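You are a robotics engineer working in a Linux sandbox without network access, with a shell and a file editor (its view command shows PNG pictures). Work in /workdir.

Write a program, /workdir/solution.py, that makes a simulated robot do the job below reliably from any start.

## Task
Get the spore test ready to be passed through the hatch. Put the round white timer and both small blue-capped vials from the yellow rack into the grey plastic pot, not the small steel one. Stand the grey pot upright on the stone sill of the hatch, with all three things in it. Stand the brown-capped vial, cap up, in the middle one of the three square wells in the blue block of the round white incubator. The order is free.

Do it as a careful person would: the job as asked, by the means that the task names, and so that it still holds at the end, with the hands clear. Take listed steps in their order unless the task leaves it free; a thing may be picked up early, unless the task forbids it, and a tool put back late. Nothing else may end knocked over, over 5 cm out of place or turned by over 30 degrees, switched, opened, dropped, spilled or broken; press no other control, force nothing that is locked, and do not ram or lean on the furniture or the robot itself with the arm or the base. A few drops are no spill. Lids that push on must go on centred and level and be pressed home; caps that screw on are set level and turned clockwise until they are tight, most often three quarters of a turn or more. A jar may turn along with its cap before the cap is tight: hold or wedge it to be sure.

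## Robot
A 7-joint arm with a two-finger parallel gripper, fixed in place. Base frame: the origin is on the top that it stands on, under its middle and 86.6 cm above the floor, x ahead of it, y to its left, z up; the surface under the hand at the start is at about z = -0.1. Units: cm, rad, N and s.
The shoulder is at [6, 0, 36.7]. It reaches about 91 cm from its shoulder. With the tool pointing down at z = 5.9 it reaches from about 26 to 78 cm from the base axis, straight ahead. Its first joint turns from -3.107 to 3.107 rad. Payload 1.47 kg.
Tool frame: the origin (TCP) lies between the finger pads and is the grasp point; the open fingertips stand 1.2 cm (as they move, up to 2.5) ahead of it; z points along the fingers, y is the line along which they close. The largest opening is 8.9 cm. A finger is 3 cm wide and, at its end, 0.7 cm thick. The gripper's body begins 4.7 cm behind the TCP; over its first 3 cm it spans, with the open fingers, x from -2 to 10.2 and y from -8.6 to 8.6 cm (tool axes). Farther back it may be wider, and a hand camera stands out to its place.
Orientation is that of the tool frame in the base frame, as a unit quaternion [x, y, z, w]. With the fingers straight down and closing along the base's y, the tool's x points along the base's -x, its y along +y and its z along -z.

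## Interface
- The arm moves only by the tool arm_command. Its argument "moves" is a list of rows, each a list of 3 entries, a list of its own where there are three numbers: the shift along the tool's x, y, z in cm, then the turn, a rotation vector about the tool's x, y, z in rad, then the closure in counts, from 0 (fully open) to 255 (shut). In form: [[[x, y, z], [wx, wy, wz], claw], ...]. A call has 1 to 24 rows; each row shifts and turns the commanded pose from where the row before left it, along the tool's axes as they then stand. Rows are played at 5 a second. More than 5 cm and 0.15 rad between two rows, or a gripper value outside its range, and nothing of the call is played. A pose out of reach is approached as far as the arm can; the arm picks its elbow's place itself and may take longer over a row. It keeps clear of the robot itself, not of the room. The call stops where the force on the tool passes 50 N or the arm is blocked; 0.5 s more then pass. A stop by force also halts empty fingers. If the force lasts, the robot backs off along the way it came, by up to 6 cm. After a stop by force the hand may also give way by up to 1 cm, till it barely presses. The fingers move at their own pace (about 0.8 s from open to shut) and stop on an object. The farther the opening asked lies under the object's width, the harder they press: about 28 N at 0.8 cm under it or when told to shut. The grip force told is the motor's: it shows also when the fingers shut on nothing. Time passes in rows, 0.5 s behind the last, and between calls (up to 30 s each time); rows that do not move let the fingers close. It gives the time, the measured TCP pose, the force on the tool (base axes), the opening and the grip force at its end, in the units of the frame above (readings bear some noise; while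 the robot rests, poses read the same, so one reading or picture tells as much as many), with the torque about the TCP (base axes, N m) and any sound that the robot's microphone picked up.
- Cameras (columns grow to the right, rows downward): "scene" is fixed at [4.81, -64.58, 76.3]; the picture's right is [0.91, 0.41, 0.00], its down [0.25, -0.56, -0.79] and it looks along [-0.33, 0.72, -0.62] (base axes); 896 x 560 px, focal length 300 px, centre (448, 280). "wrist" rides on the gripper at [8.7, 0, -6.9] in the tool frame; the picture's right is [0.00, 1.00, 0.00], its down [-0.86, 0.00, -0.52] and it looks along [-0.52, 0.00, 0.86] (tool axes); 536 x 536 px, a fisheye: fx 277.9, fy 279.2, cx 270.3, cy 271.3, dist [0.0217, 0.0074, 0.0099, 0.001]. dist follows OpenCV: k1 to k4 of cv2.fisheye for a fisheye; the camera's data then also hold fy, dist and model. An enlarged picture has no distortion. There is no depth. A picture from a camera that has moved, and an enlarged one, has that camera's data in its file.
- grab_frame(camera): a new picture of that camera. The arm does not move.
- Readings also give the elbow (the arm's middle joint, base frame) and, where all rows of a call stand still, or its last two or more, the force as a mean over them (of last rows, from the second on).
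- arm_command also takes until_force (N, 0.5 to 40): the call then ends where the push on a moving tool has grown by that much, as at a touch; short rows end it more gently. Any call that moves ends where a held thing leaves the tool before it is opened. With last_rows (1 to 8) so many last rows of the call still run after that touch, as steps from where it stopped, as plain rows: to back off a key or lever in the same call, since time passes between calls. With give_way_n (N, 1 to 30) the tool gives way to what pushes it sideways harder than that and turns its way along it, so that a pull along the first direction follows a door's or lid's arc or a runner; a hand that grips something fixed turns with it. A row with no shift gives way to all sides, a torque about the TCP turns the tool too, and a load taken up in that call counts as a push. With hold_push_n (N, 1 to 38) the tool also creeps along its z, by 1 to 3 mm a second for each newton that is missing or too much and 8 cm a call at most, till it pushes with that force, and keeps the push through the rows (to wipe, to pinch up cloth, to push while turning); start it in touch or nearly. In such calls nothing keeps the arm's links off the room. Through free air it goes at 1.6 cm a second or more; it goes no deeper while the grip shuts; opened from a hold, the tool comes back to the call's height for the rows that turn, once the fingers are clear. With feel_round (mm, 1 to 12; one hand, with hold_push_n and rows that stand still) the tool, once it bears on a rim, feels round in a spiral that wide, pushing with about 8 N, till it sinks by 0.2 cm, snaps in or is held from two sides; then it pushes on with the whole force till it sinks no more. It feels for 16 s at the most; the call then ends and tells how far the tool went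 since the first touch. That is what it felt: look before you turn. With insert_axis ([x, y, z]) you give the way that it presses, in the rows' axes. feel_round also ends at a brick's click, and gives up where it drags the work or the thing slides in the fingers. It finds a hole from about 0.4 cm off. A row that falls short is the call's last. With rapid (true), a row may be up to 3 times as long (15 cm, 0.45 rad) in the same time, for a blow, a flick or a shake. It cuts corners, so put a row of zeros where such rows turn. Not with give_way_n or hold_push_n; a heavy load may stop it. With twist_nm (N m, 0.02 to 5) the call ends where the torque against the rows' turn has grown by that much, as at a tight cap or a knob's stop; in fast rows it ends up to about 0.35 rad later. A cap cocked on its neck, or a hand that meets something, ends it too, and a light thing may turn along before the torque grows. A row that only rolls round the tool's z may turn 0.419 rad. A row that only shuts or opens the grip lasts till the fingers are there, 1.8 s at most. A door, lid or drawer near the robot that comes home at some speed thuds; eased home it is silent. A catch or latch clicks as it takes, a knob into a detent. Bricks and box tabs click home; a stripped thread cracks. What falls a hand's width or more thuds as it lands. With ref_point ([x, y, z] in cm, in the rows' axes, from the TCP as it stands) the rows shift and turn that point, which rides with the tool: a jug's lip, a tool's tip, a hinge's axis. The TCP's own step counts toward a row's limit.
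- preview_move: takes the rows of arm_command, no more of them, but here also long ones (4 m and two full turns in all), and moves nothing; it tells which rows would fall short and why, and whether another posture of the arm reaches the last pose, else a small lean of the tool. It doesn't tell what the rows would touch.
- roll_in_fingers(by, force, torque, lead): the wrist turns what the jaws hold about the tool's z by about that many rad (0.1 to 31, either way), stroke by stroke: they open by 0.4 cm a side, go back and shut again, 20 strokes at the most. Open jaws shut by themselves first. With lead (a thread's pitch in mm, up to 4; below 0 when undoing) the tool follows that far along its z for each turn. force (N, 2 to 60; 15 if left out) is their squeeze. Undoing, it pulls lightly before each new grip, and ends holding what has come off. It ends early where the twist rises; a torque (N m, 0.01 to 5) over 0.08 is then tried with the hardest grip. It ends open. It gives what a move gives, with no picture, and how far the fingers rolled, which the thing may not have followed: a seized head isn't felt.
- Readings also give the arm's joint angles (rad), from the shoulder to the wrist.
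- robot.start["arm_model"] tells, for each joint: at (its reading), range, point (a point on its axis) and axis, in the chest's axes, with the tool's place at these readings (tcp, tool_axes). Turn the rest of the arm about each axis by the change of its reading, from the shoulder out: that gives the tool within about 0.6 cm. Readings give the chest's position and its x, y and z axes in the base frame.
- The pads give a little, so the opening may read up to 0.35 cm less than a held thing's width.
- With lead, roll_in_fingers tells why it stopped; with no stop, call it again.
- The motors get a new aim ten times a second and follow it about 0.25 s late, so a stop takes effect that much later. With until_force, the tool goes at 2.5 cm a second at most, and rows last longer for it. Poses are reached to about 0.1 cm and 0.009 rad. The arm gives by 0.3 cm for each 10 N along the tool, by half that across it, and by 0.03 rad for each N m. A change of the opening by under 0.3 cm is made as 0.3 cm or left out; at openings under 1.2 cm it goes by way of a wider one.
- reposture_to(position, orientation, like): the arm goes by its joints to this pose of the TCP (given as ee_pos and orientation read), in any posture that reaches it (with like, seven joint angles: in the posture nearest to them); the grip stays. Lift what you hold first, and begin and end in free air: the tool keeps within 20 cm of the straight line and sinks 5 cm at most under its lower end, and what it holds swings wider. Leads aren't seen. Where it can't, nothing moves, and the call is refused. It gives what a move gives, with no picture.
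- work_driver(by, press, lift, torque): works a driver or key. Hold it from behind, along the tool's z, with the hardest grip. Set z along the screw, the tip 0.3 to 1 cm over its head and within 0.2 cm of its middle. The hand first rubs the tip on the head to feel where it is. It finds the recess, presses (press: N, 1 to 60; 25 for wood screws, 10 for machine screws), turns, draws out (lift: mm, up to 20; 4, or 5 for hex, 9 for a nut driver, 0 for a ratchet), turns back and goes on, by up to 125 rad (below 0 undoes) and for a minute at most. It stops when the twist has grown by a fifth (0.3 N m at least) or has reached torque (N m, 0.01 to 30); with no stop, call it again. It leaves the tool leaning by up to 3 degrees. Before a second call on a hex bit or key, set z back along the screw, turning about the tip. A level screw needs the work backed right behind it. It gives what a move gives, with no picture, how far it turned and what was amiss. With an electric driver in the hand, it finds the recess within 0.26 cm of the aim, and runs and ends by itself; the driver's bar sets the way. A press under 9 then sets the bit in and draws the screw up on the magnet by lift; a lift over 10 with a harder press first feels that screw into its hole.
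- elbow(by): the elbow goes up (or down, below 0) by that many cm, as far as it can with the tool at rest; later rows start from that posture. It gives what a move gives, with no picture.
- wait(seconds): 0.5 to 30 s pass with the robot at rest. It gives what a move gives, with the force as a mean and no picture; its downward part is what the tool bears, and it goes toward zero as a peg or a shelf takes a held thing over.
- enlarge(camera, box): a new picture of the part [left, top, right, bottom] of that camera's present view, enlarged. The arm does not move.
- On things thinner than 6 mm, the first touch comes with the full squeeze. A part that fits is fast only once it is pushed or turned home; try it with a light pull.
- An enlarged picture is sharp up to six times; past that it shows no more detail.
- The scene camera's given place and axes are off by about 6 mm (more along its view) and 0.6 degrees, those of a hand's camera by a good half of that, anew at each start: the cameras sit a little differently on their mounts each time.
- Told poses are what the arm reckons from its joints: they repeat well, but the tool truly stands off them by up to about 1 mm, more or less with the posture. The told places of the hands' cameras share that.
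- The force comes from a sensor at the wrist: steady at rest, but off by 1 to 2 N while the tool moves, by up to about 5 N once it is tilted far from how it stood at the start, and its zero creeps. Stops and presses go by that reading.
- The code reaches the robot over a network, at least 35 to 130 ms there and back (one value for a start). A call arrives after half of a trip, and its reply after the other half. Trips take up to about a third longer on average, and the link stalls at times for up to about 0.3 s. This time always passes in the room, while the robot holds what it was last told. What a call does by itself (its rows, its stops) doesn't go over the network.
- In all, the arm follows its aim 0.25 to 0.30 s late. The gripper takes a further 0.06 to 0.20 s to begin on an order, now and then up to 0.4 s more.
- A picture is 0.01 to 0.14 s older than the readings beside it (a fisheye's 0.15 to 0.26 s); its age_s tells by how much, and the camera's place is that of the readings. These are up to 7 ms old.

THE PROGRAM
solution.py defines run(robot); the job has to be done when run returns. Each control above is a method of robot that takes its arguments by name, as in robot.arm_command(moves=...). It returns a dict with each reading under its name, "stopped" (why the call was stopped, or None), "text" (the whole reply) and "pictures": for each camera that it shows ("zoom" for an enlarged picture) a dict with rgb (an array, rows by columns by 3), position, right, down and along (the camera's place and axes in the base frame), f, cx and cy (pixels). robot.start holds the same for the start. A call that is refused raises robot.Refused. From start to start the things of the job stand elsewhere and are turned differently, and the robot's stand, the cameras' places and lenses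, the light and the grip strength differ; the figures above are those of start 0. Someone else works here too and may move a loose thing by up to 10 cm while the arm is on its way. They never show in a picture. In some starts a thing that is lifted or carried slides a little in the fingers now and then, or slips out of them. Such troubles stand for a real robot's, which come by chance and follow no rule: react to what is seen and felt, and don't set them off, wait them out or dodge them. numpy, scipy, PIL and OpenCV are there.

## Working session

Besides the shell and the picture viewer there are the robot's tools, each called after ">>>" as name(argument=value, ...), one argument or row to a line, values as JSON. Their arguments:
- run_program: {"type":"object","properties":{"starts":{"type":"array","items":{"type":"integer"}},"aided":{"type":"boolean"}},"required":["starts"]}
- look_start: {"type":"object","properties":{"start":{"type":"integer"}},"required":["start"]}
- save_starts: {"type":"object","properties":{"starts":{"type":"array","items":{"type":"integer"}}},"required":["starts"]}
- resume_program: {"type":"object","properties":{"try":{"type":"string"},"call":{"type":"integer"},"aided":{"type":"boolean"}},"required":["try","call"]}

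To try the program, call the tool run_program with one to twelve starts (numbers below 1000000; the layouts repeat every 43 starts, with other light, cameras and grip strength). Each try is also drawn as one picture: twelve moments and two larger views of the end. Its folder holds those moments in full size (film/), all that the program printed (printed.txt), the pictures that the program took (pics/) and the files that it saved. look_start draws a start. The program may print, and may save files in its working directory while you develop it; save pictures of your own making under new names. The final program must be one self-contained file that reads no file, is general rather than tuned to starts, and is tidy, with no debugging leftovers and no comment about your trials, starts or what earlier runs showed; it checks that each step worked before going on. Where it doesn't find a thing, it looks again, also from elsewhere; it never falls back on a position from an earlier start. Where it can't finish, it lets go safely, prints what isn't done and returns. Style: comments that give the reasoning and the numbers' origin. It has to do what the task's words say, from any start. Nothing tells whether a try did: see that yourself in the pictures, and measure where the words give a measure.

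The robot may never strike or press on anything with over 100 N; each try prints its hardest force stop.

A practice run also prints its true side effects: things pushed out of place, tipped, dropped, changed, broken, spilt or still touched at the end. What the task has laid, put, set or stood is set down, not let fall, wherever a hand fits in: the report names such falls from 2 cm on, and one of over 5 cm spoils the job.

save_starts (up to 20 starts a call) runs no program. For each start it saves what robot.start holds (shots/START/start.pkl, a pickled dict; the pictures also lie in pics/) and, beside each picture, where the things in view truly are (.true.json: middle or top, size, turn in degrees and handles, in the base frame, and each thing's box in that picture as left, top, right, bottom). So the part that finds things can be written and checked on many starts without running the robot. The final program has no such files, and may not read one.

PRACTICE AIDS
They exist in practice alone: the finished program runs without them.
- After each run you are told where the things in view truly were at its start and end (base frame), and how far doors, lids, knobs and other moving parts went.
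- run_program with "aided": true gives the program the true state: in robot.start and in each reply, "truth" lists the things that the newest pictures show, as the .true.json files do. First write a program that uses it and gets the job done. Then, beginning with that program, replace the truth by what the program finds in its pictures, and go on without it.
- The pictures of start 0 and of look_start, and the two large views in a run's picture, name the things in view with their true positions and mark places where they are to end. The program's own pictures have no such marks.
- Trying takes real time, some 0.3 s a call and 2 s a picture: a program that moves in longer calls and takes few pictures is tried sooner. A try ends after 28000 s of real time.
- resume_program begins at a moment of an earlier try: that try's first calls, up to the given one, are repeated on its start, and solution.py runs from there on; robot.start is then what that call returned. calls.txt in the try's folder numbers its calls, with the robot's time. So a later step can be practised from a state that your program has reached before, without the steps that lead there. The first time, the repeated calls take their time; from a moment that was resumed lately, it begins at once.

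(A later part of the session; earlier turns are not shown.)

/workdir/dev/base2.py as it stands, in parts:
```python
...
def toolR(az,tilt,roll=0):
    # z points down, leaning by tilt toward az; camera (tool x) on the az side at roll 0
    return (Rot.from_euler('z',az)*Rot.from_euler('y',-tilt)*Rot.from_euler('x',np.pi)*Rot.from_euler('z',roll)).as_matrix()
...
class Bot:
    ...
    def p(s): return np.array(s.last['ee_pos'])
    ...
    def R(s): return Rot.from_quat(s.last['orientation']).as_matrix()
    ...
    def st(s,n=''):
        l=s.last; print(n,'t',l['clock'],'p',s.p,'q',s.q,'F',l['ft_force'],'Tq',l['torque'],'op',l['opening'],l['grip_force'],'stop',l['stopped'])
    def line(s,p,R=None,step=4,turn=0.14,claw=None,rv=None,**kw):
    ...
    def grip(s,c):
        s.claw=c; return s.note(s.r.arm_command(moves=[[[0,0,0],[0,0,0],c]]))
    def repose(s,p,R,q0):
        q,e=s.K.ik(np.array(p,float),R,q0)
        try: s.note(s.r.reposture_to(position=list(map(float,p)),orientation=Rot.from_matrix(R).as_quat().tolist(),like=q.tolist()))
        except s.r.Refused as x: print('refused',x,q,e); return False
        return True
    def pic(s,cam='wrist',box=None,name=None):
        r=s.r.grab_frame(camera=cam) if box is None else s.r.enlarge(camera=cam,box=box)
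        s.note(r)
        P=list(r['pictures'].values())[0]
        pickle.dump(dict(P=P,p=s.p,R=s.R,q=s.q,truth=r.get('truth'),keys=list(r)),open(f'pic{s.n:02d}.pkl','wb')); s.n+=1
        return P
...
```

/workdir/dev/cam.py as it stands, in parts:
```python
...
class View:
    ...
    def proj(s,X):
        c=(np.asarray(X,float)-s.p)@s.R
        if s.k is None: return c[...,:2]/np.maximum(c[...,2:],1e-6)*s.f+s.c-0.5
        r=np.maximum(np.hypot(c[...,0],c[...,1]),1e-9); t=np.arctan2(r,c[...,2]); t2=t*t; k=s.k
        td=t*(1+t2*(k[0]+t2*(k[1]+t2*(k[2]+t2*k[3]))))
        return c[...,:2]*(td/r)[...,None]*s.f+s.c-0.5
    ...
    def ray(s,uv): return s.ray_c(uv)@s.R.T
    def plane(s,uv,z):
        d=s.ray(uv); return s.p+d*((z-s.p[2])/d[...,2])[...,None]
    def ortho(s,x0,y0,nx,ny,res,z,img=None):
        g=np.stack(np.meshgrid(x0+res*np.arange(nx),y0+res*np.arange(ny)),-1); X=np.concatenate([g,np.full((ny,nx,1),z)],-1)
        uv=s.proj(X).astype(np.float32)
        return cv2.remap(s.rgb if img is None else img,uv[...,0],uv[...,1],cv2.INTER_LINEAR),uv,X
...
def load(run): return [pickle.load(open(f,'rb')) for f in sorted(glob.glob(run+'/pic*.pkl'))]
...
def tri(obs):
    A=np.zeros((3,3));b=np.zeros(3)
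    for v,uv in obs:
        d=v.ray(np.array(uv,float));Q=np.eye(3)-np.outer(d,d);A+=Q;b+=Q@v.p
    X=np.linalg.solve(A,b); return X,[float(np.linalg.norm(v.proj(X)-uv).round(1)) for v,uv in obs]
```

View /workdir/dev/m1.png

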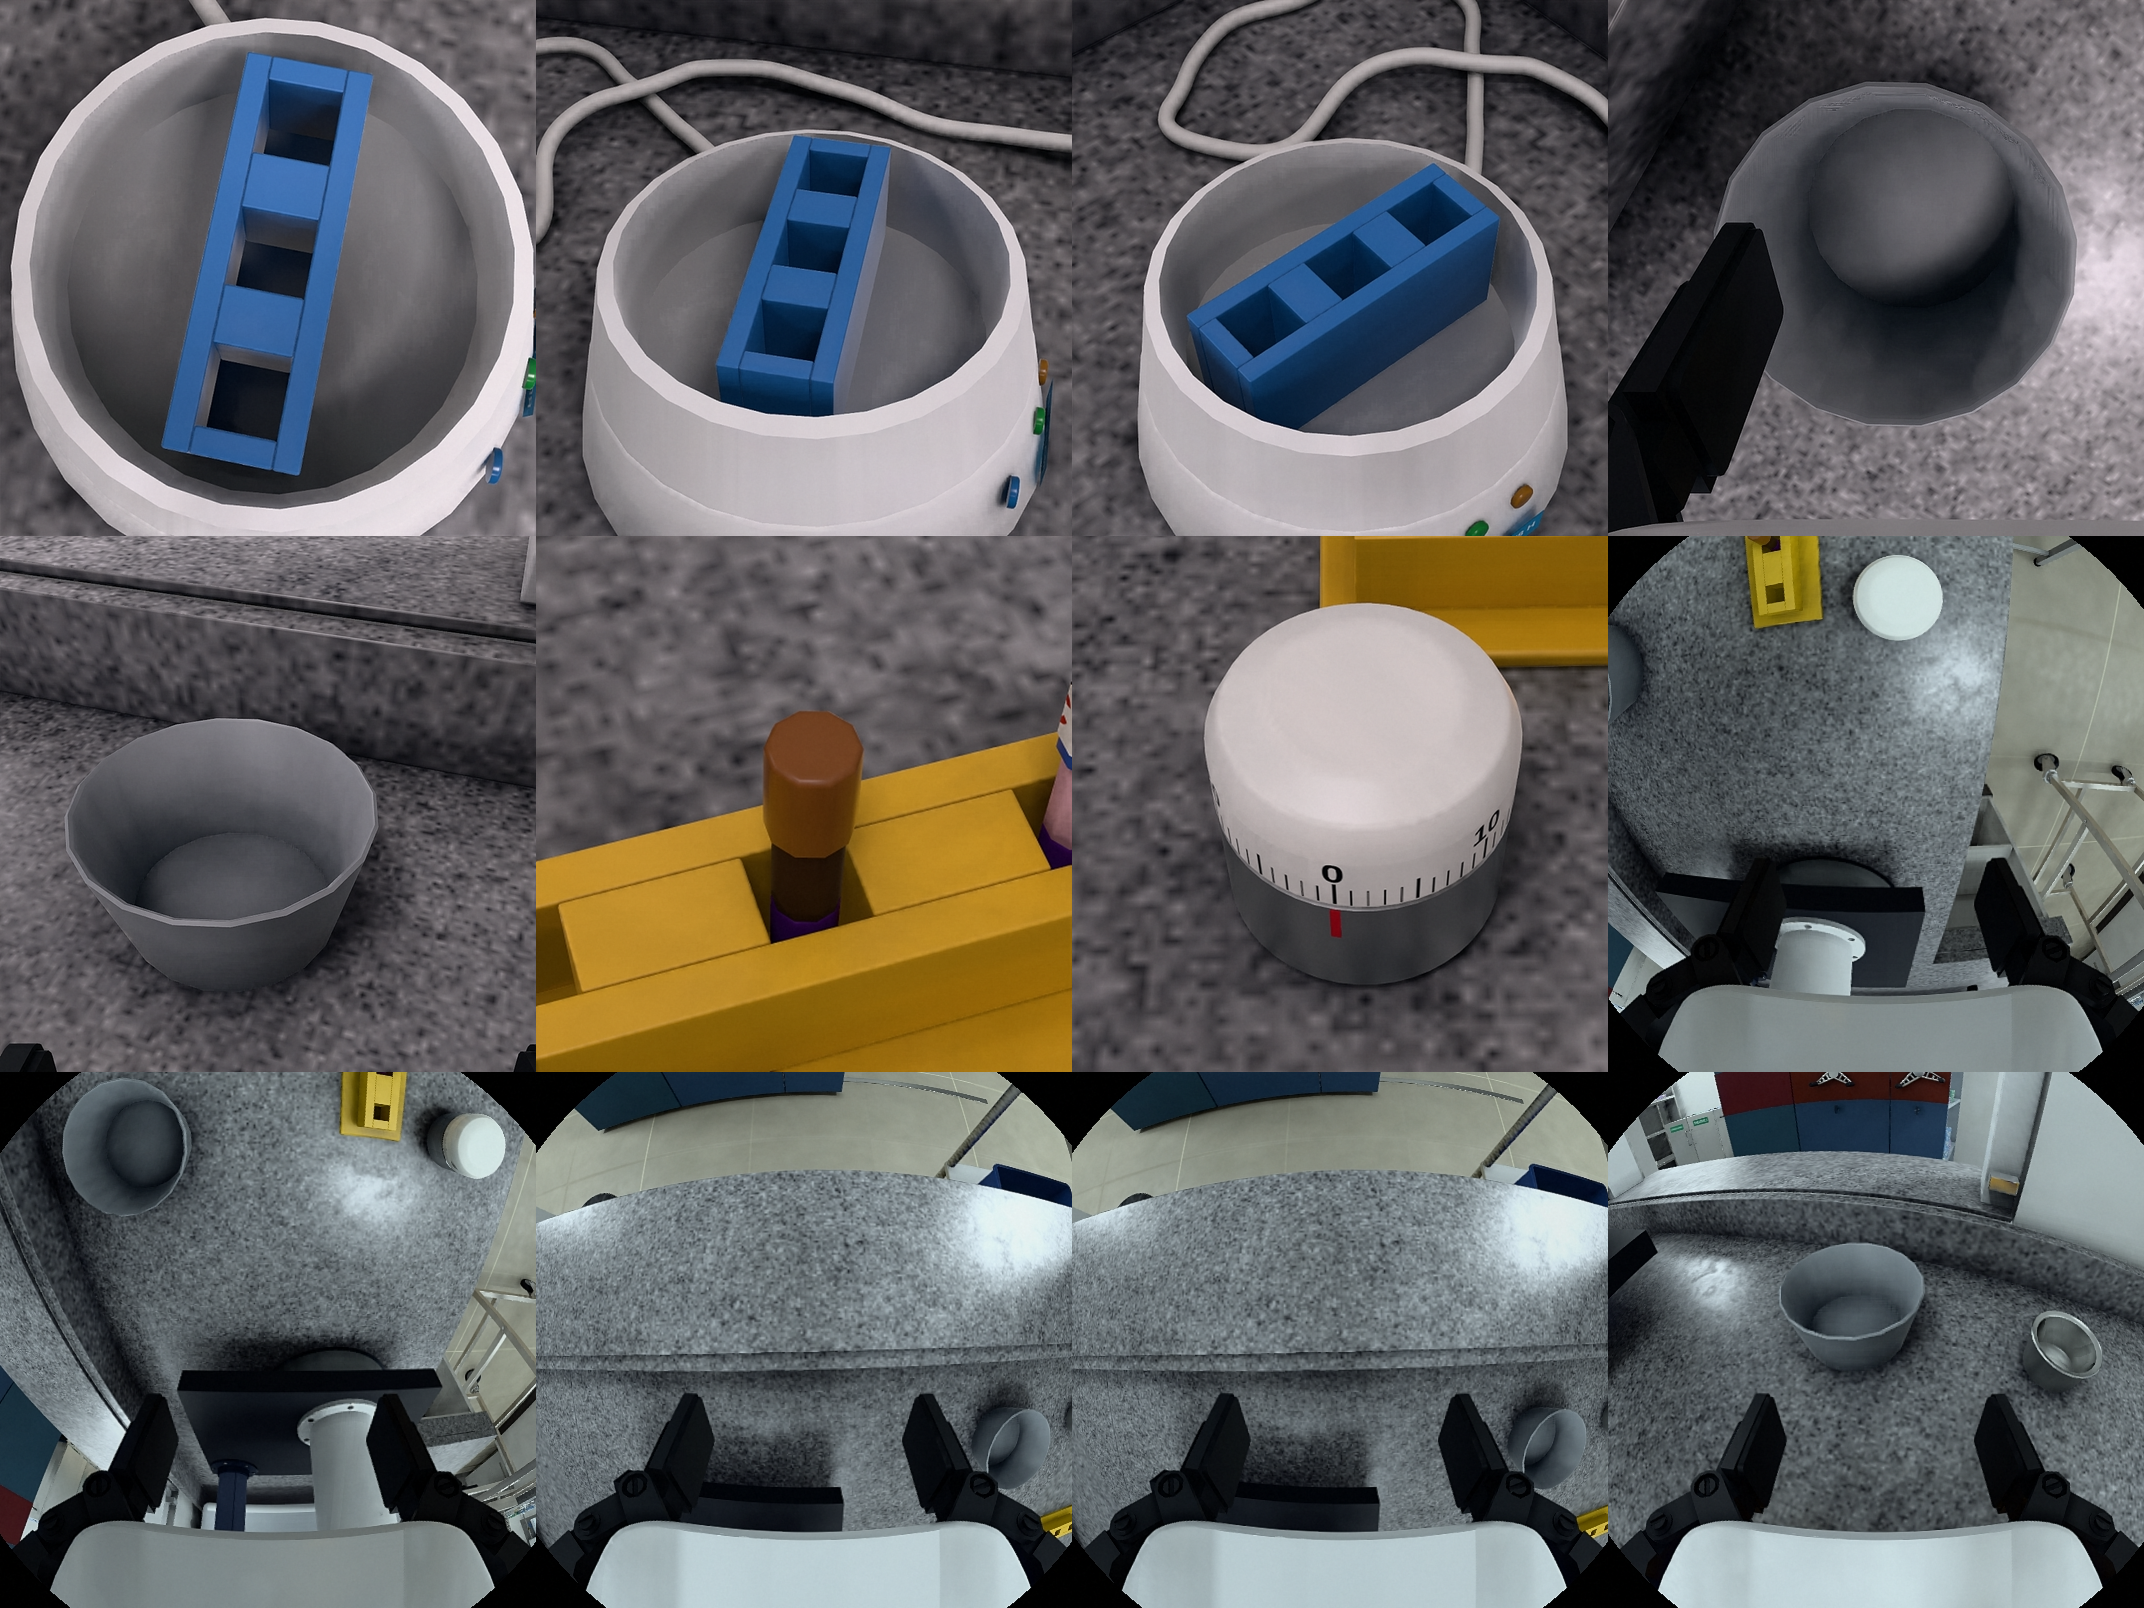

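```bash
cd /workdir; cat > dev/t3.py <<'E'
import sys,time; sys.path.insert(0,'dev')
from cam import *
D=load('runs/007_start0'); x=pickle.load(open('dev/x0.pkl','rb'))
V=[View(d['P'],x) for d in D]
a=[(247,52),(372,75),(299,475),(163,445)];b=[(256,135),(354,148),(298,383),(181,365)];c=[(362,163),(427,213),(178,380),(115,316)]
C=[]
for k in range(4):
    X,e=tri([(V[6],a[k]),(V[8],b[k]),(V[10],c[k])]); print(X,e); C.append(X)
C=np.array(C); print(C.mean(0),[np.linalg.norm(C[k]-C[k-1]) for k in range(4)]); z=C[:,2].mean()
print('well',[V[6].plane(u,z) for u in [(244,207),(319,221),(304,298),(225,284)]])
print('well0',[V[6].plane(u,z) for u in [(214,345),(293,358),(277,441),(195,426)]])
print('block bottom',tri([(V[10],(414,302)),(V[8],(346,262))]))
def circ(obs,x0,fixz=None):
    def f(p):
        return np.concatenate([np.linalg.norm(v.plane(np.array(u,float),p[2] if fixz is None else fixz)[:,:2]-p[:2],axis=1)-p[3] for v,u in obs])
    r=least_squares(f,x0); return r.x,np.abs(r.fun).max()
print('inc rim outer',circ([(V[6],[(11,270),(240,19),(440,88),(95,82)]),(V[8],[(60,270),(280,130),(490,270),(280,437)]),(V[10],[(72,290),(280,139),(480,280),(285,455)])],[83,17,6,4.5]))
print('inc rim inner',circ([(V[6],[(35,270),(240,36),(508,290),(300,510)]),(V[8],[(78,270),(473,270),(280,416)]),(V[10],[(90,290),(463,280),(285,436)])],[83,17,6,4.5]))
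print('pot rim',circ([(V[12],[(290,82),(468,250),(300,425),(135,150),(410,125)])],[41,25,5.9,6],5.9))
print('pot floor',circ([(V[12],[(300,108),(408,205),(300,307),(203,205)])],[41,25,0.1,6],0.2))
print('pot rim',circ([(V[14],[(65,300),(230,182),(377,270),(200,390)])],[41,25,5.9,6],5.9), circ([(V[14],[(69,300),(373,270),(200,383)])],[41,25,5.9,6],5.9))
print('pot foot',circ([(V[14],[(135,412),(220,456),(170,443),(280,440),(325,398)])],[41,25,0,4],-0.1))
# heights along a vertical line
def zat(v,u,xy):
    d=v.ray(np.array(u,float)); t=(np.array(xy)-v.p[:2])@d[:2]/(d[:2]@d[:2]); X=v.p+t*d; return X[2].round(2),np.linalg.norm(X[:2]-xy).round(2)
v=V[16]; xy=np.array([47,0.3]); n=(v.p[:2]-xy)/np.linalg.norm(v.p[:2]-xy)
print('vial top c',zat(v,(278,213),xy),'cap bottom',zat(v,(272,320),xy+0.55*n),'brown end',zat(v,(268,390),xy+0.45*n),'w',zat(v,(228,222),xy),zat(v,(326,222),xy),'tube',zat(v,(236,340),xy),zat(v,(306,340),xy))
print('rack hole',[v.plane(u,2.9) for u in [(205,323),(312,296),(338,380),(236,408)]], v.plane((480,254),2.9))
v=V[18]
print('timer foot',circ([(v,[(290,448),(200,415),(385,412),(240,438),(345,437)])],[41,-10,0,3],-0.1))
xy=np.array([41.6,-9.3]); n=(v.p[:2]-xy)/np.linalg.norm(v.p[:2]-xy)
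print('split',zat(v,(290,375),xy+3.1*n),'side',zat(v,(133,200),xy),zat(v,(450,195),xy),zat(v,(160,330),xy),zat(v,(423,330),xy),'top',zat(v,(290,165),xy),'top edge',zat(v,(290,250),xy+2.3*n), 'shoulder',zat(v,(290,292),xy+3.05*n))
print('plate'); 
print(tri([(V[19],(56,336)),(V[20],(181,300))]),tri([(V[19],(316,353)),(V[20],(435,298))]))
print([V[20].plane(u,10) for u in [(178,318),(441,316),(213,388)]],V[19].plane((317,375),10),V[19].plane((295,450),10))
print('sill',[V[22].plane(u,7.7) for u in [(268,98),(100,112),(450,112),(268,283),(268,296),(100,287),(450,281)]])
E
python3 dev/t3.py; python3 - <<'E'
import sys; sys.path.insert(0,'/workdir/dev')
from cam import *
D=load('/workdir/runs/007_start0'); x=pickle.load(open('/workdir/dev/x0.pkl','rb'))
o=[View(D[k]['P'],x).ortho(-20,20,700,500,0.1,7.7)[0][::-1,:,::-1] for k in (22,13)]
cv2.imwrite('/workdir/dev/m1.png',np.hstack(o))
E
```

```text
[86.76 18.52  6.83] [1.1, 1.5, 1.0]
[86.75 16.03  6.95] [0.5, 2.2, 2.5]
[79.12 15.82  6.9 ] [0.1, 1.4, 1.3]
[79.08 18.29  6.83] [1.0, 0.2, 0.6]
[82.93 17.16  6.88] [np.float64(7.678620779100181), np.float64(2.491266502346338), np.float64(7.626769997130569), np.float64(2.4725837143575724)]
well [array([83.65, 17.85,  6.88]), array([83.69, 16.42,  6.88]), array([82.21, 16.39,  6.88]), array([82.15, 17.86,  6.88])]
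well0 [array([81.01, 17.8 ,  6.88]), array([81.1 , 16.35,  6.88]), array([79.61, 16.32,  6.88]), array([79.54, 17.8 ,  6.88])]
block bottom (array([86.94, 16.18,  3.09]), [11.0, 10.7])
inc rim outer (array([82.94, 17.2 ,  6.25,  4.98]), np.float64(0.12804020500801805))
inc rim inner (array([82.92, 17.15,  6.44,  4.55]), np.float64(0.07886743802847906))
pot rim (array([41.47, 25.08,  5.9 ,  6.17]), np.float64(0.09862787417241581))
pot floor (array([41.51, 24.96,  0.1 ,  4.66]), np.float64(0.012220828261479078))
pot rim (array([40.04, 23.  ,  5.9 ,  6.13]), np.float64(0.005963097482978519)) (array([39.96, 23.14,  5.9 ,  6.01]), np.float64(4.5681664673224986e-08))
pot foot (array([39.87, 22.86,  0.  ,  4.85]), np.float64(0.06539379545804191))
vial top c (np.float64(5.98), np.float64(0.06)) cap bottom (np.float64(4.43), np.float64(0.05)) brown end (np.float64(2.49), np.float64(0.05)) w (np.float64(5.79), np.float64(0.56)) (np.float64(5.89), np.float64(0.66)) tube (np.float64(3.09), np.float64(0.43)) (np.float64(3.19), np.float64(0.55))
rack hole [array([46.27,  0.94,  2.9 ]), array([47.89,  0.98,  2.9 ]), array([47.81, -0.48,  2.9 ]), array([46.31, -0.54,  2.9 ])] [50.5   1.03  2.9 ]
timer foot (array([41.61, -9.25,  0.66,  2.91]), np.float64(0.011759521229721681))
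split (np.float64(3.37), np.float64(0.04)) side (np.float64(5.69), np.float64(2.98)) (np.float64(5.73), np.float64(3.1)) (np.float64(1.21), np.float64(2.94)) (np.float64(1.04), np.float64(2.98)) top (np.float64(5.92), np.float64(0.04)) top edge (np.float64(6.31), np.float64(0.01)) shoulder (np.float64(6.09), np.float64(0.0))
plate
(array([13.86, 21.7 ,  7.1 ]), [1.0, 1.0]) (array([ 13.66, -13.23,   7.08]), [0.0, 0.0])
[array([13.58, 21.48, 10.  ]), array([ 13.24, -13.14,  10.  ]), array([-7.27, 20.47, 10.  ])] [ 13.56 -13.05  10.  ] [-13.61 -12.62  10.  ]
sill [array([ 9.64, 57.26,  7.7 ]), array([-11.35,  57.97,   7.7 ]), array([32.5 , 58.14,  7.7 ]), array([ 9.67, 37.02,  7.7 ]), array([ 9.67, 35.71,  7.7 ]), array([-9.55, 36.38,  7.7 ]), array([30.54, 37.08,  7.7 ])]
```

View /workdir/dev/m1.png

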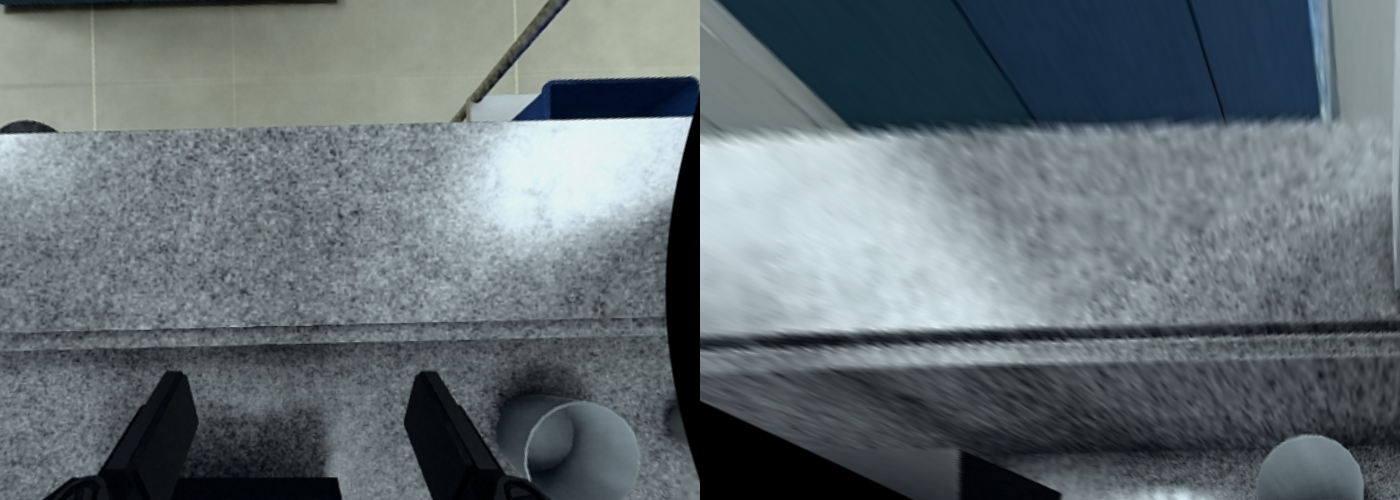

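```bash
cd /workdir; cat > dev/t4.py <<'E'
import sys,time; sys.path.insert(0,'dev')
from cam import *
L=pickle.load(open('dev/layouts.pkl','rb'))
def room(i):
    T=L[i%43]; s=np.array(T['hatch sill']['top']); w=np.array(T['incubator middle well']['top'])
    a=np.arctan2(*(w-s)[1::-1])-np.arctan2(-34,75); R=Rot.from_euler('z',a).as_matrix(); o=s.copy(); o[2]-=7.8
    return o,R
def rv(i,cam='scene'):
    s=pickle.load(open(f'shots/{i}/start.pkl','rb')); v=View(s['pictures'][cam]); o,R=room(i)
    v.p=R.T@(v.p-o); v.R=R.T@v.R; return v
if __name__=='__main__':
    out=[]
    for i in (0,7,9,19,21,34):
        v=rv(i); print(i,v.p); im=np.ascontiguousarray(v.rgb[...,::-1])
        for y,col in((-12,(0,255,0)),(-6,(0,0,255))):
            for z in (50,55):
                P=v.proj(np.array([[x,y,z] for x in np.linspace(-20,20,20)])); cv2.polylines(im,[P.astype(np.int32)],False,col,1)
        out.append(im)
    cv2.imwrite('dev/m1.png',np.vstack([np.hstack(out[k:k+2]) for k in (0,2,4)]))
E
python3 dev/t4.py
```

```text
0 [  -5.14 -113.79   76.4 ]
7 [  10.03 -103.63   76.41]
9 [ 29.69 -84.53  76.34]
19 [ 48.6  -73.62  76.43]
21 [-29.73  23.06  76.3 ]
34 [24.24 21.63 76.31]
```

View /workdir/dev/m1.png

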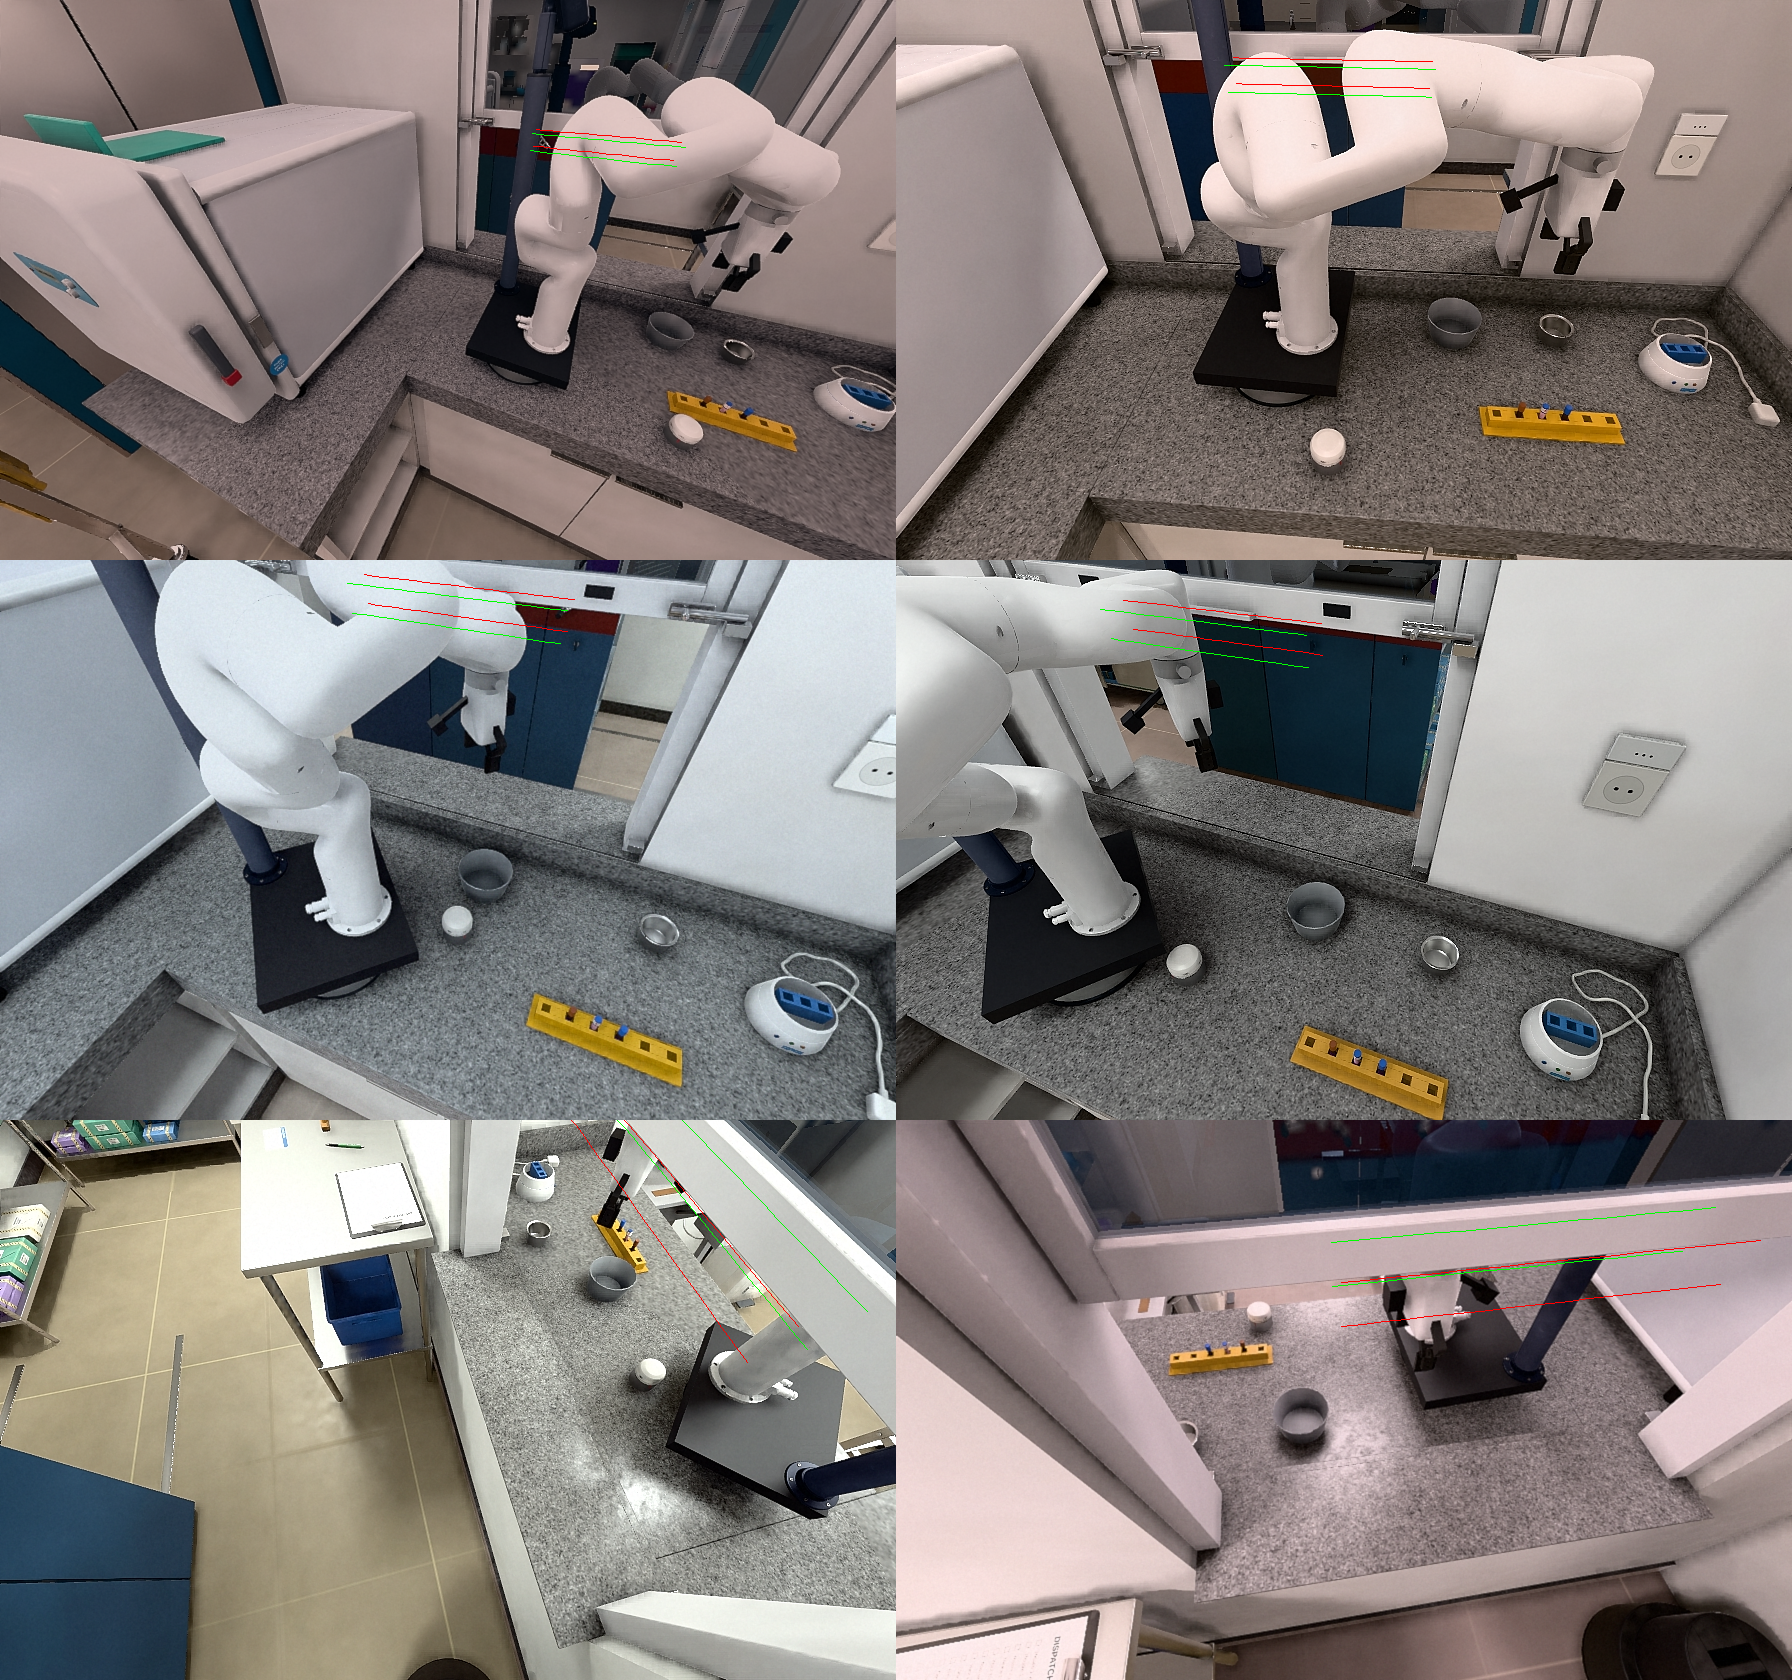

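```bash
cd /workdir; cat dev/base2.py > solution.py; cat >> solution.py <<'E'
def run(robot):
    B=Bot(robot); B.st()
    rk=np.array(B.T['brown-capped processed spore vial']['centre']); a=np.arctan2(rk[1],rk[0]-6)
    home=np.array([6+36*np.cos(a),36*np.sin(a),24])
    B.line(home); B.st()
    def go(p,az,t,roll=0):
        R=toolR(az,t,roll); a=np.arctan2(p[1],p[0]-6)
        ok=B.repose(p,R,[a,0.0,0,2.8,0,0.6,(a-az+np.pi)%(2*np.pi)-np.pi]); return ok
    go(home,a,0); B.st()
    S=View(robot.start['pictures']['scene'])
    d=S.p-home; az=np.arctan2(d[1],d[0])
    for k in (0,1):
        go(home,az+k*np.pi/2,0); B.st()
        if k==0: B.grip(0)
        u=S.proj(home+[0,0,9]); h=S.f[0]*17/np.linalg.norm(d)
        try: B.pic('scene',box=[int(u[0]-h),int(max(0,u[1]-h)),int(u[0]+h),int(u[1]+h)])
        except robot.Refused as e: print(e)
    go(home,a,0)
    for c in (30,60,100,150,200,230,255,0):
        B.grip(c); print(c,B.last['opening'],B.last['grip_force'],B.last['clock'])
    T=np.array(B.T['kitchen timer']['centre']); at=np.arctan2(T[1],T[0]-6)
    for daz in (0,0.6,-0.6):
      for t in (-0.5,-0.35,-0.2):
        R=toolR(at+daz,t); g=np.array([T[0],T[1],T[2]+2.6]); h=g-R[:,2]*8
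        ok=go(h,at+daz,t)
        if ok:
            print(daz,t,B.q,B.last['stopped'],robot.preview_move(moves=[[[0,0,2],[0,0,0],0]]*4)['text'])
        else: print(daz,t,'no')
E
```

```text
(no output)
```

>>> run_program(
  starts=[21,6,19],
  aided=true,
)

```text
start 21: the program ran to its end; ended at 41 s after 34 calls; force stops 0; side effects: none; picture: runs/008_start21/film.png
truly, at the start (base frame, cm): kitchen timer middle [21.2, 3.5, 1.7], turned -150.0 degrees; drip pot middle [39.4, -20.1, 3.0], turned -49.0 degrees; blue-capped control spore vial middle [40.8, -38.3, 3.3], turned -44.0 degrees; blue-capped processed spore vial middle [43.8, -41.2, 3.3], turned -44.0 degrees; hatch sill top [45.2, 27.5, 7.7], turned -44.0 degrees; brown-capped processed spore vial middle [37.8, -35.3, 3.3], turned -44.0 degrees; incubator middle well top [74.9, -49.3, 3.9], turned -44.0 degrees; dial middle [21.2, 3.5, 4.7], turned to 0.0 degrees (shut 0.0, open 355.0); gallipot middle [64.1, -27.5, 2.2], turned -44.0 degrees; vial rack middle [42.3, -39.8, 1.4], turned -44.0 degrees
truly, at the end (base frame, cm): kitchen timer middle [21.2, 3.5, 1.7], turned -150.0 degrees; drip pot middle [39.4, -20.1, 3.0], turned -49.0 degrees; blue-capped control spore vial middle [40.8, -38.3, 3.3], turned -44.0 degrees; blue-capped processed spore vial middle [43.8, -41.2, 3.3], turned -44.0 degrees; hatch sill top [45.2, 27.5, 7.7], turned -44.0 degrees; brown-capped processed spore vial middle [37.8, -35.3, 3.3], turned -44.0 degrees; incubator middle well top [74.9, -49.3, 3.9], turned -44.0 degrees; dial middle [21.2, 3.5, 4.7], turned to 0.0 degrees (shut 0.0, open 355.0)
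truly, parts that move: dial turns from 0 (shut) to 355 (open) degrees: 0 at the start, 0 to 0 on the way, 0 at the end
 t 0.0 p [45.45 -8.68 29.67] q [-1.77 -0.95  1.24  2.25  0.89  1.41  2.21] F [0.0, 0.0, 0.0] Tq [0.0, 0.0, 0.0] op 8.88 0.1 stop None
 t 2.2 p [ 29.99 -26.8   24.  ] q [-2.15 -0.75  1.23  2.5   0.8   1.1   1.67] F [-0.1, 0.0, -0.1] Tq [0.0, -0.02, 0.0] op 8.88 0.1 stop None
 t 5.0 p [ 30.09 -26.78  24.04] q [-0.86 -0.24  0.02  2.56  0.01  0.82 -0.  ] F [-0.4, 0.1, 0.2] Tq [-0.02, -0.06, 0.0] op 8.88 0.0 stop None
 t 8.4 p [ 30.08 -26.77  23.99] q [-0.74 -0.24 -0.1   2.57 -0.03  0.81 -2.28] F [0.3, -0.5, 0.4] Tq [0.08, 0.05, 0.0] op 8.88 0.2 stop None
 t 15.4 p [ 30.09 -26.77  23.96] q [-0.85 -0.24  0.01  2.57  0.    0.81  2.42] F [0.3, -0.2, -0.1] Tq [0.04, 0.05, 0.0] op 8.88 0.1 stop None
30 7.88 0.0 20.3
60 6.8 0.1 21.7
100 5.4 0.1 22.9
150 3.68 0.0 24.2
200 1.89 0.1 25.4
230 0.81 0.1 26.7
255 0.0 22.4 27.7
0 8.88 0.1 29.3
0 -0.5 [ 0.09  0.01  0.14  2.78 -0.    0.86  0.01] None every row is in reach
0 -0.35 [ 0.21 -0.19  0.02  2.95  0.01  0.73  0.  ] None every row is in reach
0 -0.2 [ 0.22 -0.41  0.02  3.12  0.01  0.63 -0.  ] None every row is in reach
0.6 -0.5 [ 0.33 -0.04  0.16  2.83 -0.21  0.83 -0.16] None every row is in reach
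0.6 -0.35 [ 0.38 -0.23  0.06  2.99 -0.18  0.71 -0.23] None every row is in reach
0.6 -0.2 [ 0.33 -0.44  0.04  3.14 -0.12  0.62 -0.36] None every row is in reach
-0.6 -0.5 [ 0.09 -0.03 -0.13  2.83  0.21  0.84  0.15] None every row is in reach
-0.6 -0.35 [ 0.11 -0.23 -0.09  2.99  0.16  0.71  0.25] None every row is in reach
-0.6 -0.2 [ 0.12 -0.45 -0.02  3.15  0.13  0.62  0.36] None every row is in reach

start 6: the program ran to its end; ended at 31 s after 34 calls; force stops 0; side effects: none; picture: runs/008_start6/film.png
truly, at the start (base frame, cm): kitchen timer middle [12.4, -16.5, 1.1], turned -98.0 degrees; drip pot middle [34.9, -6.6, 2.4], turned 140.0 degrees; blue-capped control spore vial middle [38.4, -37.9, 2.8], turned -45.0 degrees; blue-capped processed spore vial middle [41.4, -40.8, 2.8], turned -45.0 degrees; hatch sill top [43.0, 27.9, 7.2], turned -45.0 degrees; brown-capped processed spore vial middle [35.4, -34.9, 2.8], turned -45.0 degrees; incubator middle well top [72.5, -49.0, 3.4], turned -45.0 degrees; vial rack middle [39.9, -39.3, 0.9], turned -45.0 degrees; gallipot middle [61.7, -27.2, 1.6], turned -45.0 degrees; dial middle [12.4, -16.5, 4.2], turned to 0.0 degrees (shut 0.0, open 355.0); hatch right bolt middle [63.0, -7.7, 56.6], slid to 0.0 (shut 0.0, open 4.0)
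truly, at the end (base frame, cm): kitchen timer middle [12.4, -16.5, 1.1], turned -98.0 degrees; drip pot middle [34.9, -6.6, 2.4], turned 140.0 degrees; blue-capped control spore vial middle [38.4, -37.9, 2.8], turned -45.0 degrees; blue-capped processed spore vial middle [41.4, -40.8, 2.8], turned -45.0 degrees; hatch sill top [43.0, 27.9, 7.2], turned -45.0 degrees; brown-capped processed spore vial middle [35.4, -34.9, 2.8], turned -45.0 degrees; incubator middle well top [72.5, -49.0, 3.4], turned -45.0 degrees; dial middle [12.4, -16.5, 4.2], turned to 0.0 degrees (shut 0.0, open 355.0); vial rack middle [39.9, -39.3, 0.9], turned -45.0 degrees
truly, parts that move: dial turns from 0 (shut) to 355 (open) degrees: 0 at the start, 0 to 0 on the way, 0 at the end; hatch right bolt slides from 0 (shut) to 40 (open) mm: 0 at the start, 0 to 0 on the way, 0 at the end
 t 0.0 p [ 40.06 -23.84  27.74] q [-0.73 -0.12  0.12  2.32  0.02  0.94  2.52] F [0.0, 0.0, 0.0] Tq [0.0, 0.0, 0.0] op 8.87 0.0 stop None
 t 1.4 p [ 29.09 -27.56  24.04] q [-0.83 -0.24 -0.04  2.56 -0.01  0.82  2.28] F [0.0, 0.1, 0.1] Tq [-0.01, 0.02, 0.0] op 8.87 0.0 stop None
 t 4.7 p [ 29.2  -27.55  24.01] q [-0.84 -0.24 -0.03  2.56 -0.01  0.82  0.  ] F [0.1, 0.3, -0.1] Tq [-0.04, 0.02, -0.01] op 8.87 0.0 stop None
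 t 6.5 p [ 29.25 -27.52  23.99] q [-0.87 -0.24 -0.01  2.56  0.    0.82  0.88] F [-0.1, 0.2, 0.1] Tq [-0.03, -0.02, 0.0] op 8.87 0.0 stop None
 t 9.8 p [ 29.21 -27.53  23.97] q [-0.82 -0.24 -0.05  2.56 -0.01  0.82 -0.68] F [0.1, 0.1, 0.1] Tq [-0.02, 0.01, 0.0] op 8.87 0.0 stop None
30 7.81 0.0 12.4
60 6.79 0.1 13.3
100 5.39 0.1 14.3
150 3.69 0.2 15.3
200 1.89 0.1 16.5
230 0.81 0.1 17.4
255 0.0 22.2 18.4
0 8.87 0.2 19.9
0 -0.5 [-1.03  0.09 -0.16  2.7   0.02  0.86 -0.02] None every row is in reach
0 -0.35 [-1.18 -0.09 -0.02  2.87 -0.01  0.71  0.  ] None every row is in reach
0 -0.2 [-1.19 -0.28 -0.02  3.05 -0.01  0.57  0.01] None every row is in reach
0.6 -0.5 [-1.05  0.05  0.1   2.76 -0.24  0.82 -0.15] None every row is in reach
0.6 -0.35 [-1.08 -0.12  0.06  2.92 -0.21  0.68 -0.23] None every row is in reach
0.6 -0.2 [-1.09 -0.31  0.    3.07 -0.17  0.56 -0.33] None every row is in reach
-0.6 -0.5 [-1.24  0.05 -0.2   2.76  0.24  0.83  0.15] None every row is in reach
-0.6 -0.35 [-1.32 -0.13 -0.07  2.92  0.2   0.69  0.24] None every row is in reach
-0.6 -0.2 [-1.3  -0.3  -0.02  3.07  0.17  0.55  0.34] None every row is in reach

start 19: the program ran to its end; ended at 36 s after 34 calls; force stops 0; side effects: none; picture: runs/008_start19/film.png
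truly, at the start (base frame, cm): kitchen timer middle [16.0, -13.9, 0.9], turned -68.0 degrees; drip pot middle [43.5, -14.9, 2.2], turned -155.0 degrees; blue-capped control spore vial middle [36.3, -44.8, 2.5], turned -49.0 degrees; blue-capped processed spore vial middle [39.0, -47.9, 2.5], turned -49.0 degrees; hatch sill top [45.7, 20.4, 6.9], turned -49.0 degrees; brown-capped processed spore vial middle [33.5, -41.6, 2.5], turned -49.0 degrees; incubator middle well top [69.4, -58.4, 3.1], turned -49.0 degrees; dial middle [16.0, -13.9, 3.9], turned to 0.0 degrees (shut 0.0, open 355.0); hatch right bolt middle [63.1, -16.5, 56.4], slid to 0.0 (shut 0.0, open 4.0)
truly, at the end (base frame, cm): kitchen timer middle [16.0, -13.9, 0.9], turned -68.0 degrees; drip pot middle [43.5, -14.9, 2.2], turned -155.0 degrees; blue-capped control spore vial middle [36.3, -44.8, 2.5], turned -49.0 degrees; blue-capped processed spore vial middle [39.0, -47.9, 2.5], turned -49.0 degrees; hatch sill top [45.7, 20.4, 6.9], turned -49.0 degrees; brown-capped processed spore vial middle [33.5, -41.6, 2.5], turned -49.0 degrees; incubator middle well top [69.4, -58.4, 3.1], turned -49.0 degrees; dial middle [16.0, -13.9, 3.9], turned to 0.0 degrees (shut 0.0, open 355.0); vial rack middle [37.7, -46.4, 0.6], turned -49.0 degrees
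truly, parts that move: dial turns from 0 (shut) to 355 (open) degrees: 0 at the start, 0 to 0 on the way, 0 at the end; hatch right bolt slides from 0 (shut) to 40 (open) mm: 0 at the start, 0 to 0 on the way, 0 at the end
 t 0.0 p [31.38  6.35 34.22] q [ 0.96 -0.91 -0.54  2.61 -0.42  1.39 -2.46] F [0.0, 0.0, 0.0] Tq [0.0, 0.0, 0.0] op 8.88 0.0 stop None
 t 2.7 p [ 26.04 -29.29  24.26] q [ 0.89 -2.02 -1.01  2.43 -1.47  2.26 -3.06] F [0.3, 0.0, -0.2] Tq [0.01, 0.03, 0.0] op 8.88 0.0 stop None
 t 6.9 p [ 25.87 -30.01  23.98] q [-0.95 -0.24 -0.04  2.56 -0.01  0.82  0.01] F [-0.1, -0.1, 0.0] Tq [0.01, -0.01, -0.01] op 8.88 0.0 stop None
 t 8.6 p [ 25.86 -29.99  23.97] q [-1.02 -0.24  0.03  2.56  0.01  0.82  0.68] F [-0.1, -0.2, 0.1] Tq [0.01, -0.01, 0.01] op 8.88 0.1 stop None
 t 12.0 p [ 25.83 -30.06  23.94] q [-0.98 -0.24 -0.    2.57 -0.    0.81 -0.88] F [0.2, -0.2, -0.1] Tq [0.01, 0.04, -0.01] op 8.88 0.0 stop None
30 7.89 0.0 15.0
60 6.8 0.2 16.0
100 5.41 0.0 17.2
150 3.7 0.1 18.2
200 1.88 0.2 19.4
230 0.76 0.1 20.4
255 0.0 17.9 21.4
0 8.88 0.1 23.3
0 -0.5 [-0.94  0.07 -0.01  2.73  0.    0.84 -0.  ] None every row is in reach
0 -0.35 [-0.94 -0.1  -0.01  2.89 -0.    0.7   0.01] None every row is in reach
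0 -0.2 [-0.94 -0.28 -0.01  3.06 -0.01  0.57  0.01] None every row is in reach
0.6 -0.5 [-0.81  0.04  0.12  2.77 -0.24  0.81 -0.15] None every row is in reach
0.6 -0.35 [-0.84 -0.14  0.08  2.94 -0.2   0.68 -0.23] None every row is in reach
0.6 -0.2 [-0.85 -0.32  0.02  3.09 -0.17  0.55 -0.33] None every row is in reach
-0.6 -0.5 [-1.01  0.04 -0.18  2.78  0.24  0.81  0.15] None every row is in reach
-0.6 -0.35 [-0.99 -0.13 -0.15  2.94  0.18  0.67  0.25] None every row is in reach
-0.6 -0.2 [-1.03 -0.32 -0.03  3.09  0.16  0.55  0.34] None every row is in reach
```

```bash
cd /workdir; cat > dev/t5.py <<'E'
import sys,time; sys.path.insert(0,'dev')
from cam import *
out=[]
for run in ('runs/008_start6','runs/008_start19'):
  for k,d in enumerate(load(run)):
    v=View(d['P']); R=d['R']; p=d['p']
    ax=R[:,1] if k==0 else R[:,0]
    s=0.06; g=np.stack(np.meshgrid((np.arange(400)-200)*s,(np.arange(520)-440)*s),-1)
    X=p+g[...,:1]*ax+g[...,1:]*R[:,2]
    uv=v.proj(X).astype(np.float32); im=cv2.remap(v.rgb,uv[...,0],uv[...,1],cv2.INTER_LINEAR)
    im=(255*(im/255.)**0.6).astype(np.uint8)[...,::-1].copy()
    for a in range(-12,13,2): cv2.line(im,(int(200+a/s),0),(int(200+a/s),520),(0,160,0) if a else (0,0,255),1)
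    for a in range(-26,5,2): cv2.line(im,(0,int(440+a/s)),(400,int(440+a/s)),(0,160,0) if a else (0,0,255),1)
    out.append(im); print(np.degrees(np.arcsin((v.p-p)[2]/np.linalg.norm(v.p-p))))
cv2.imwrite('dev/m1.png',np.hstack(out))
E
python3 dev/t5.py
```

```text
53.77415467727541
53.79708704910527
55.95869337699233
56.0296857685195
```

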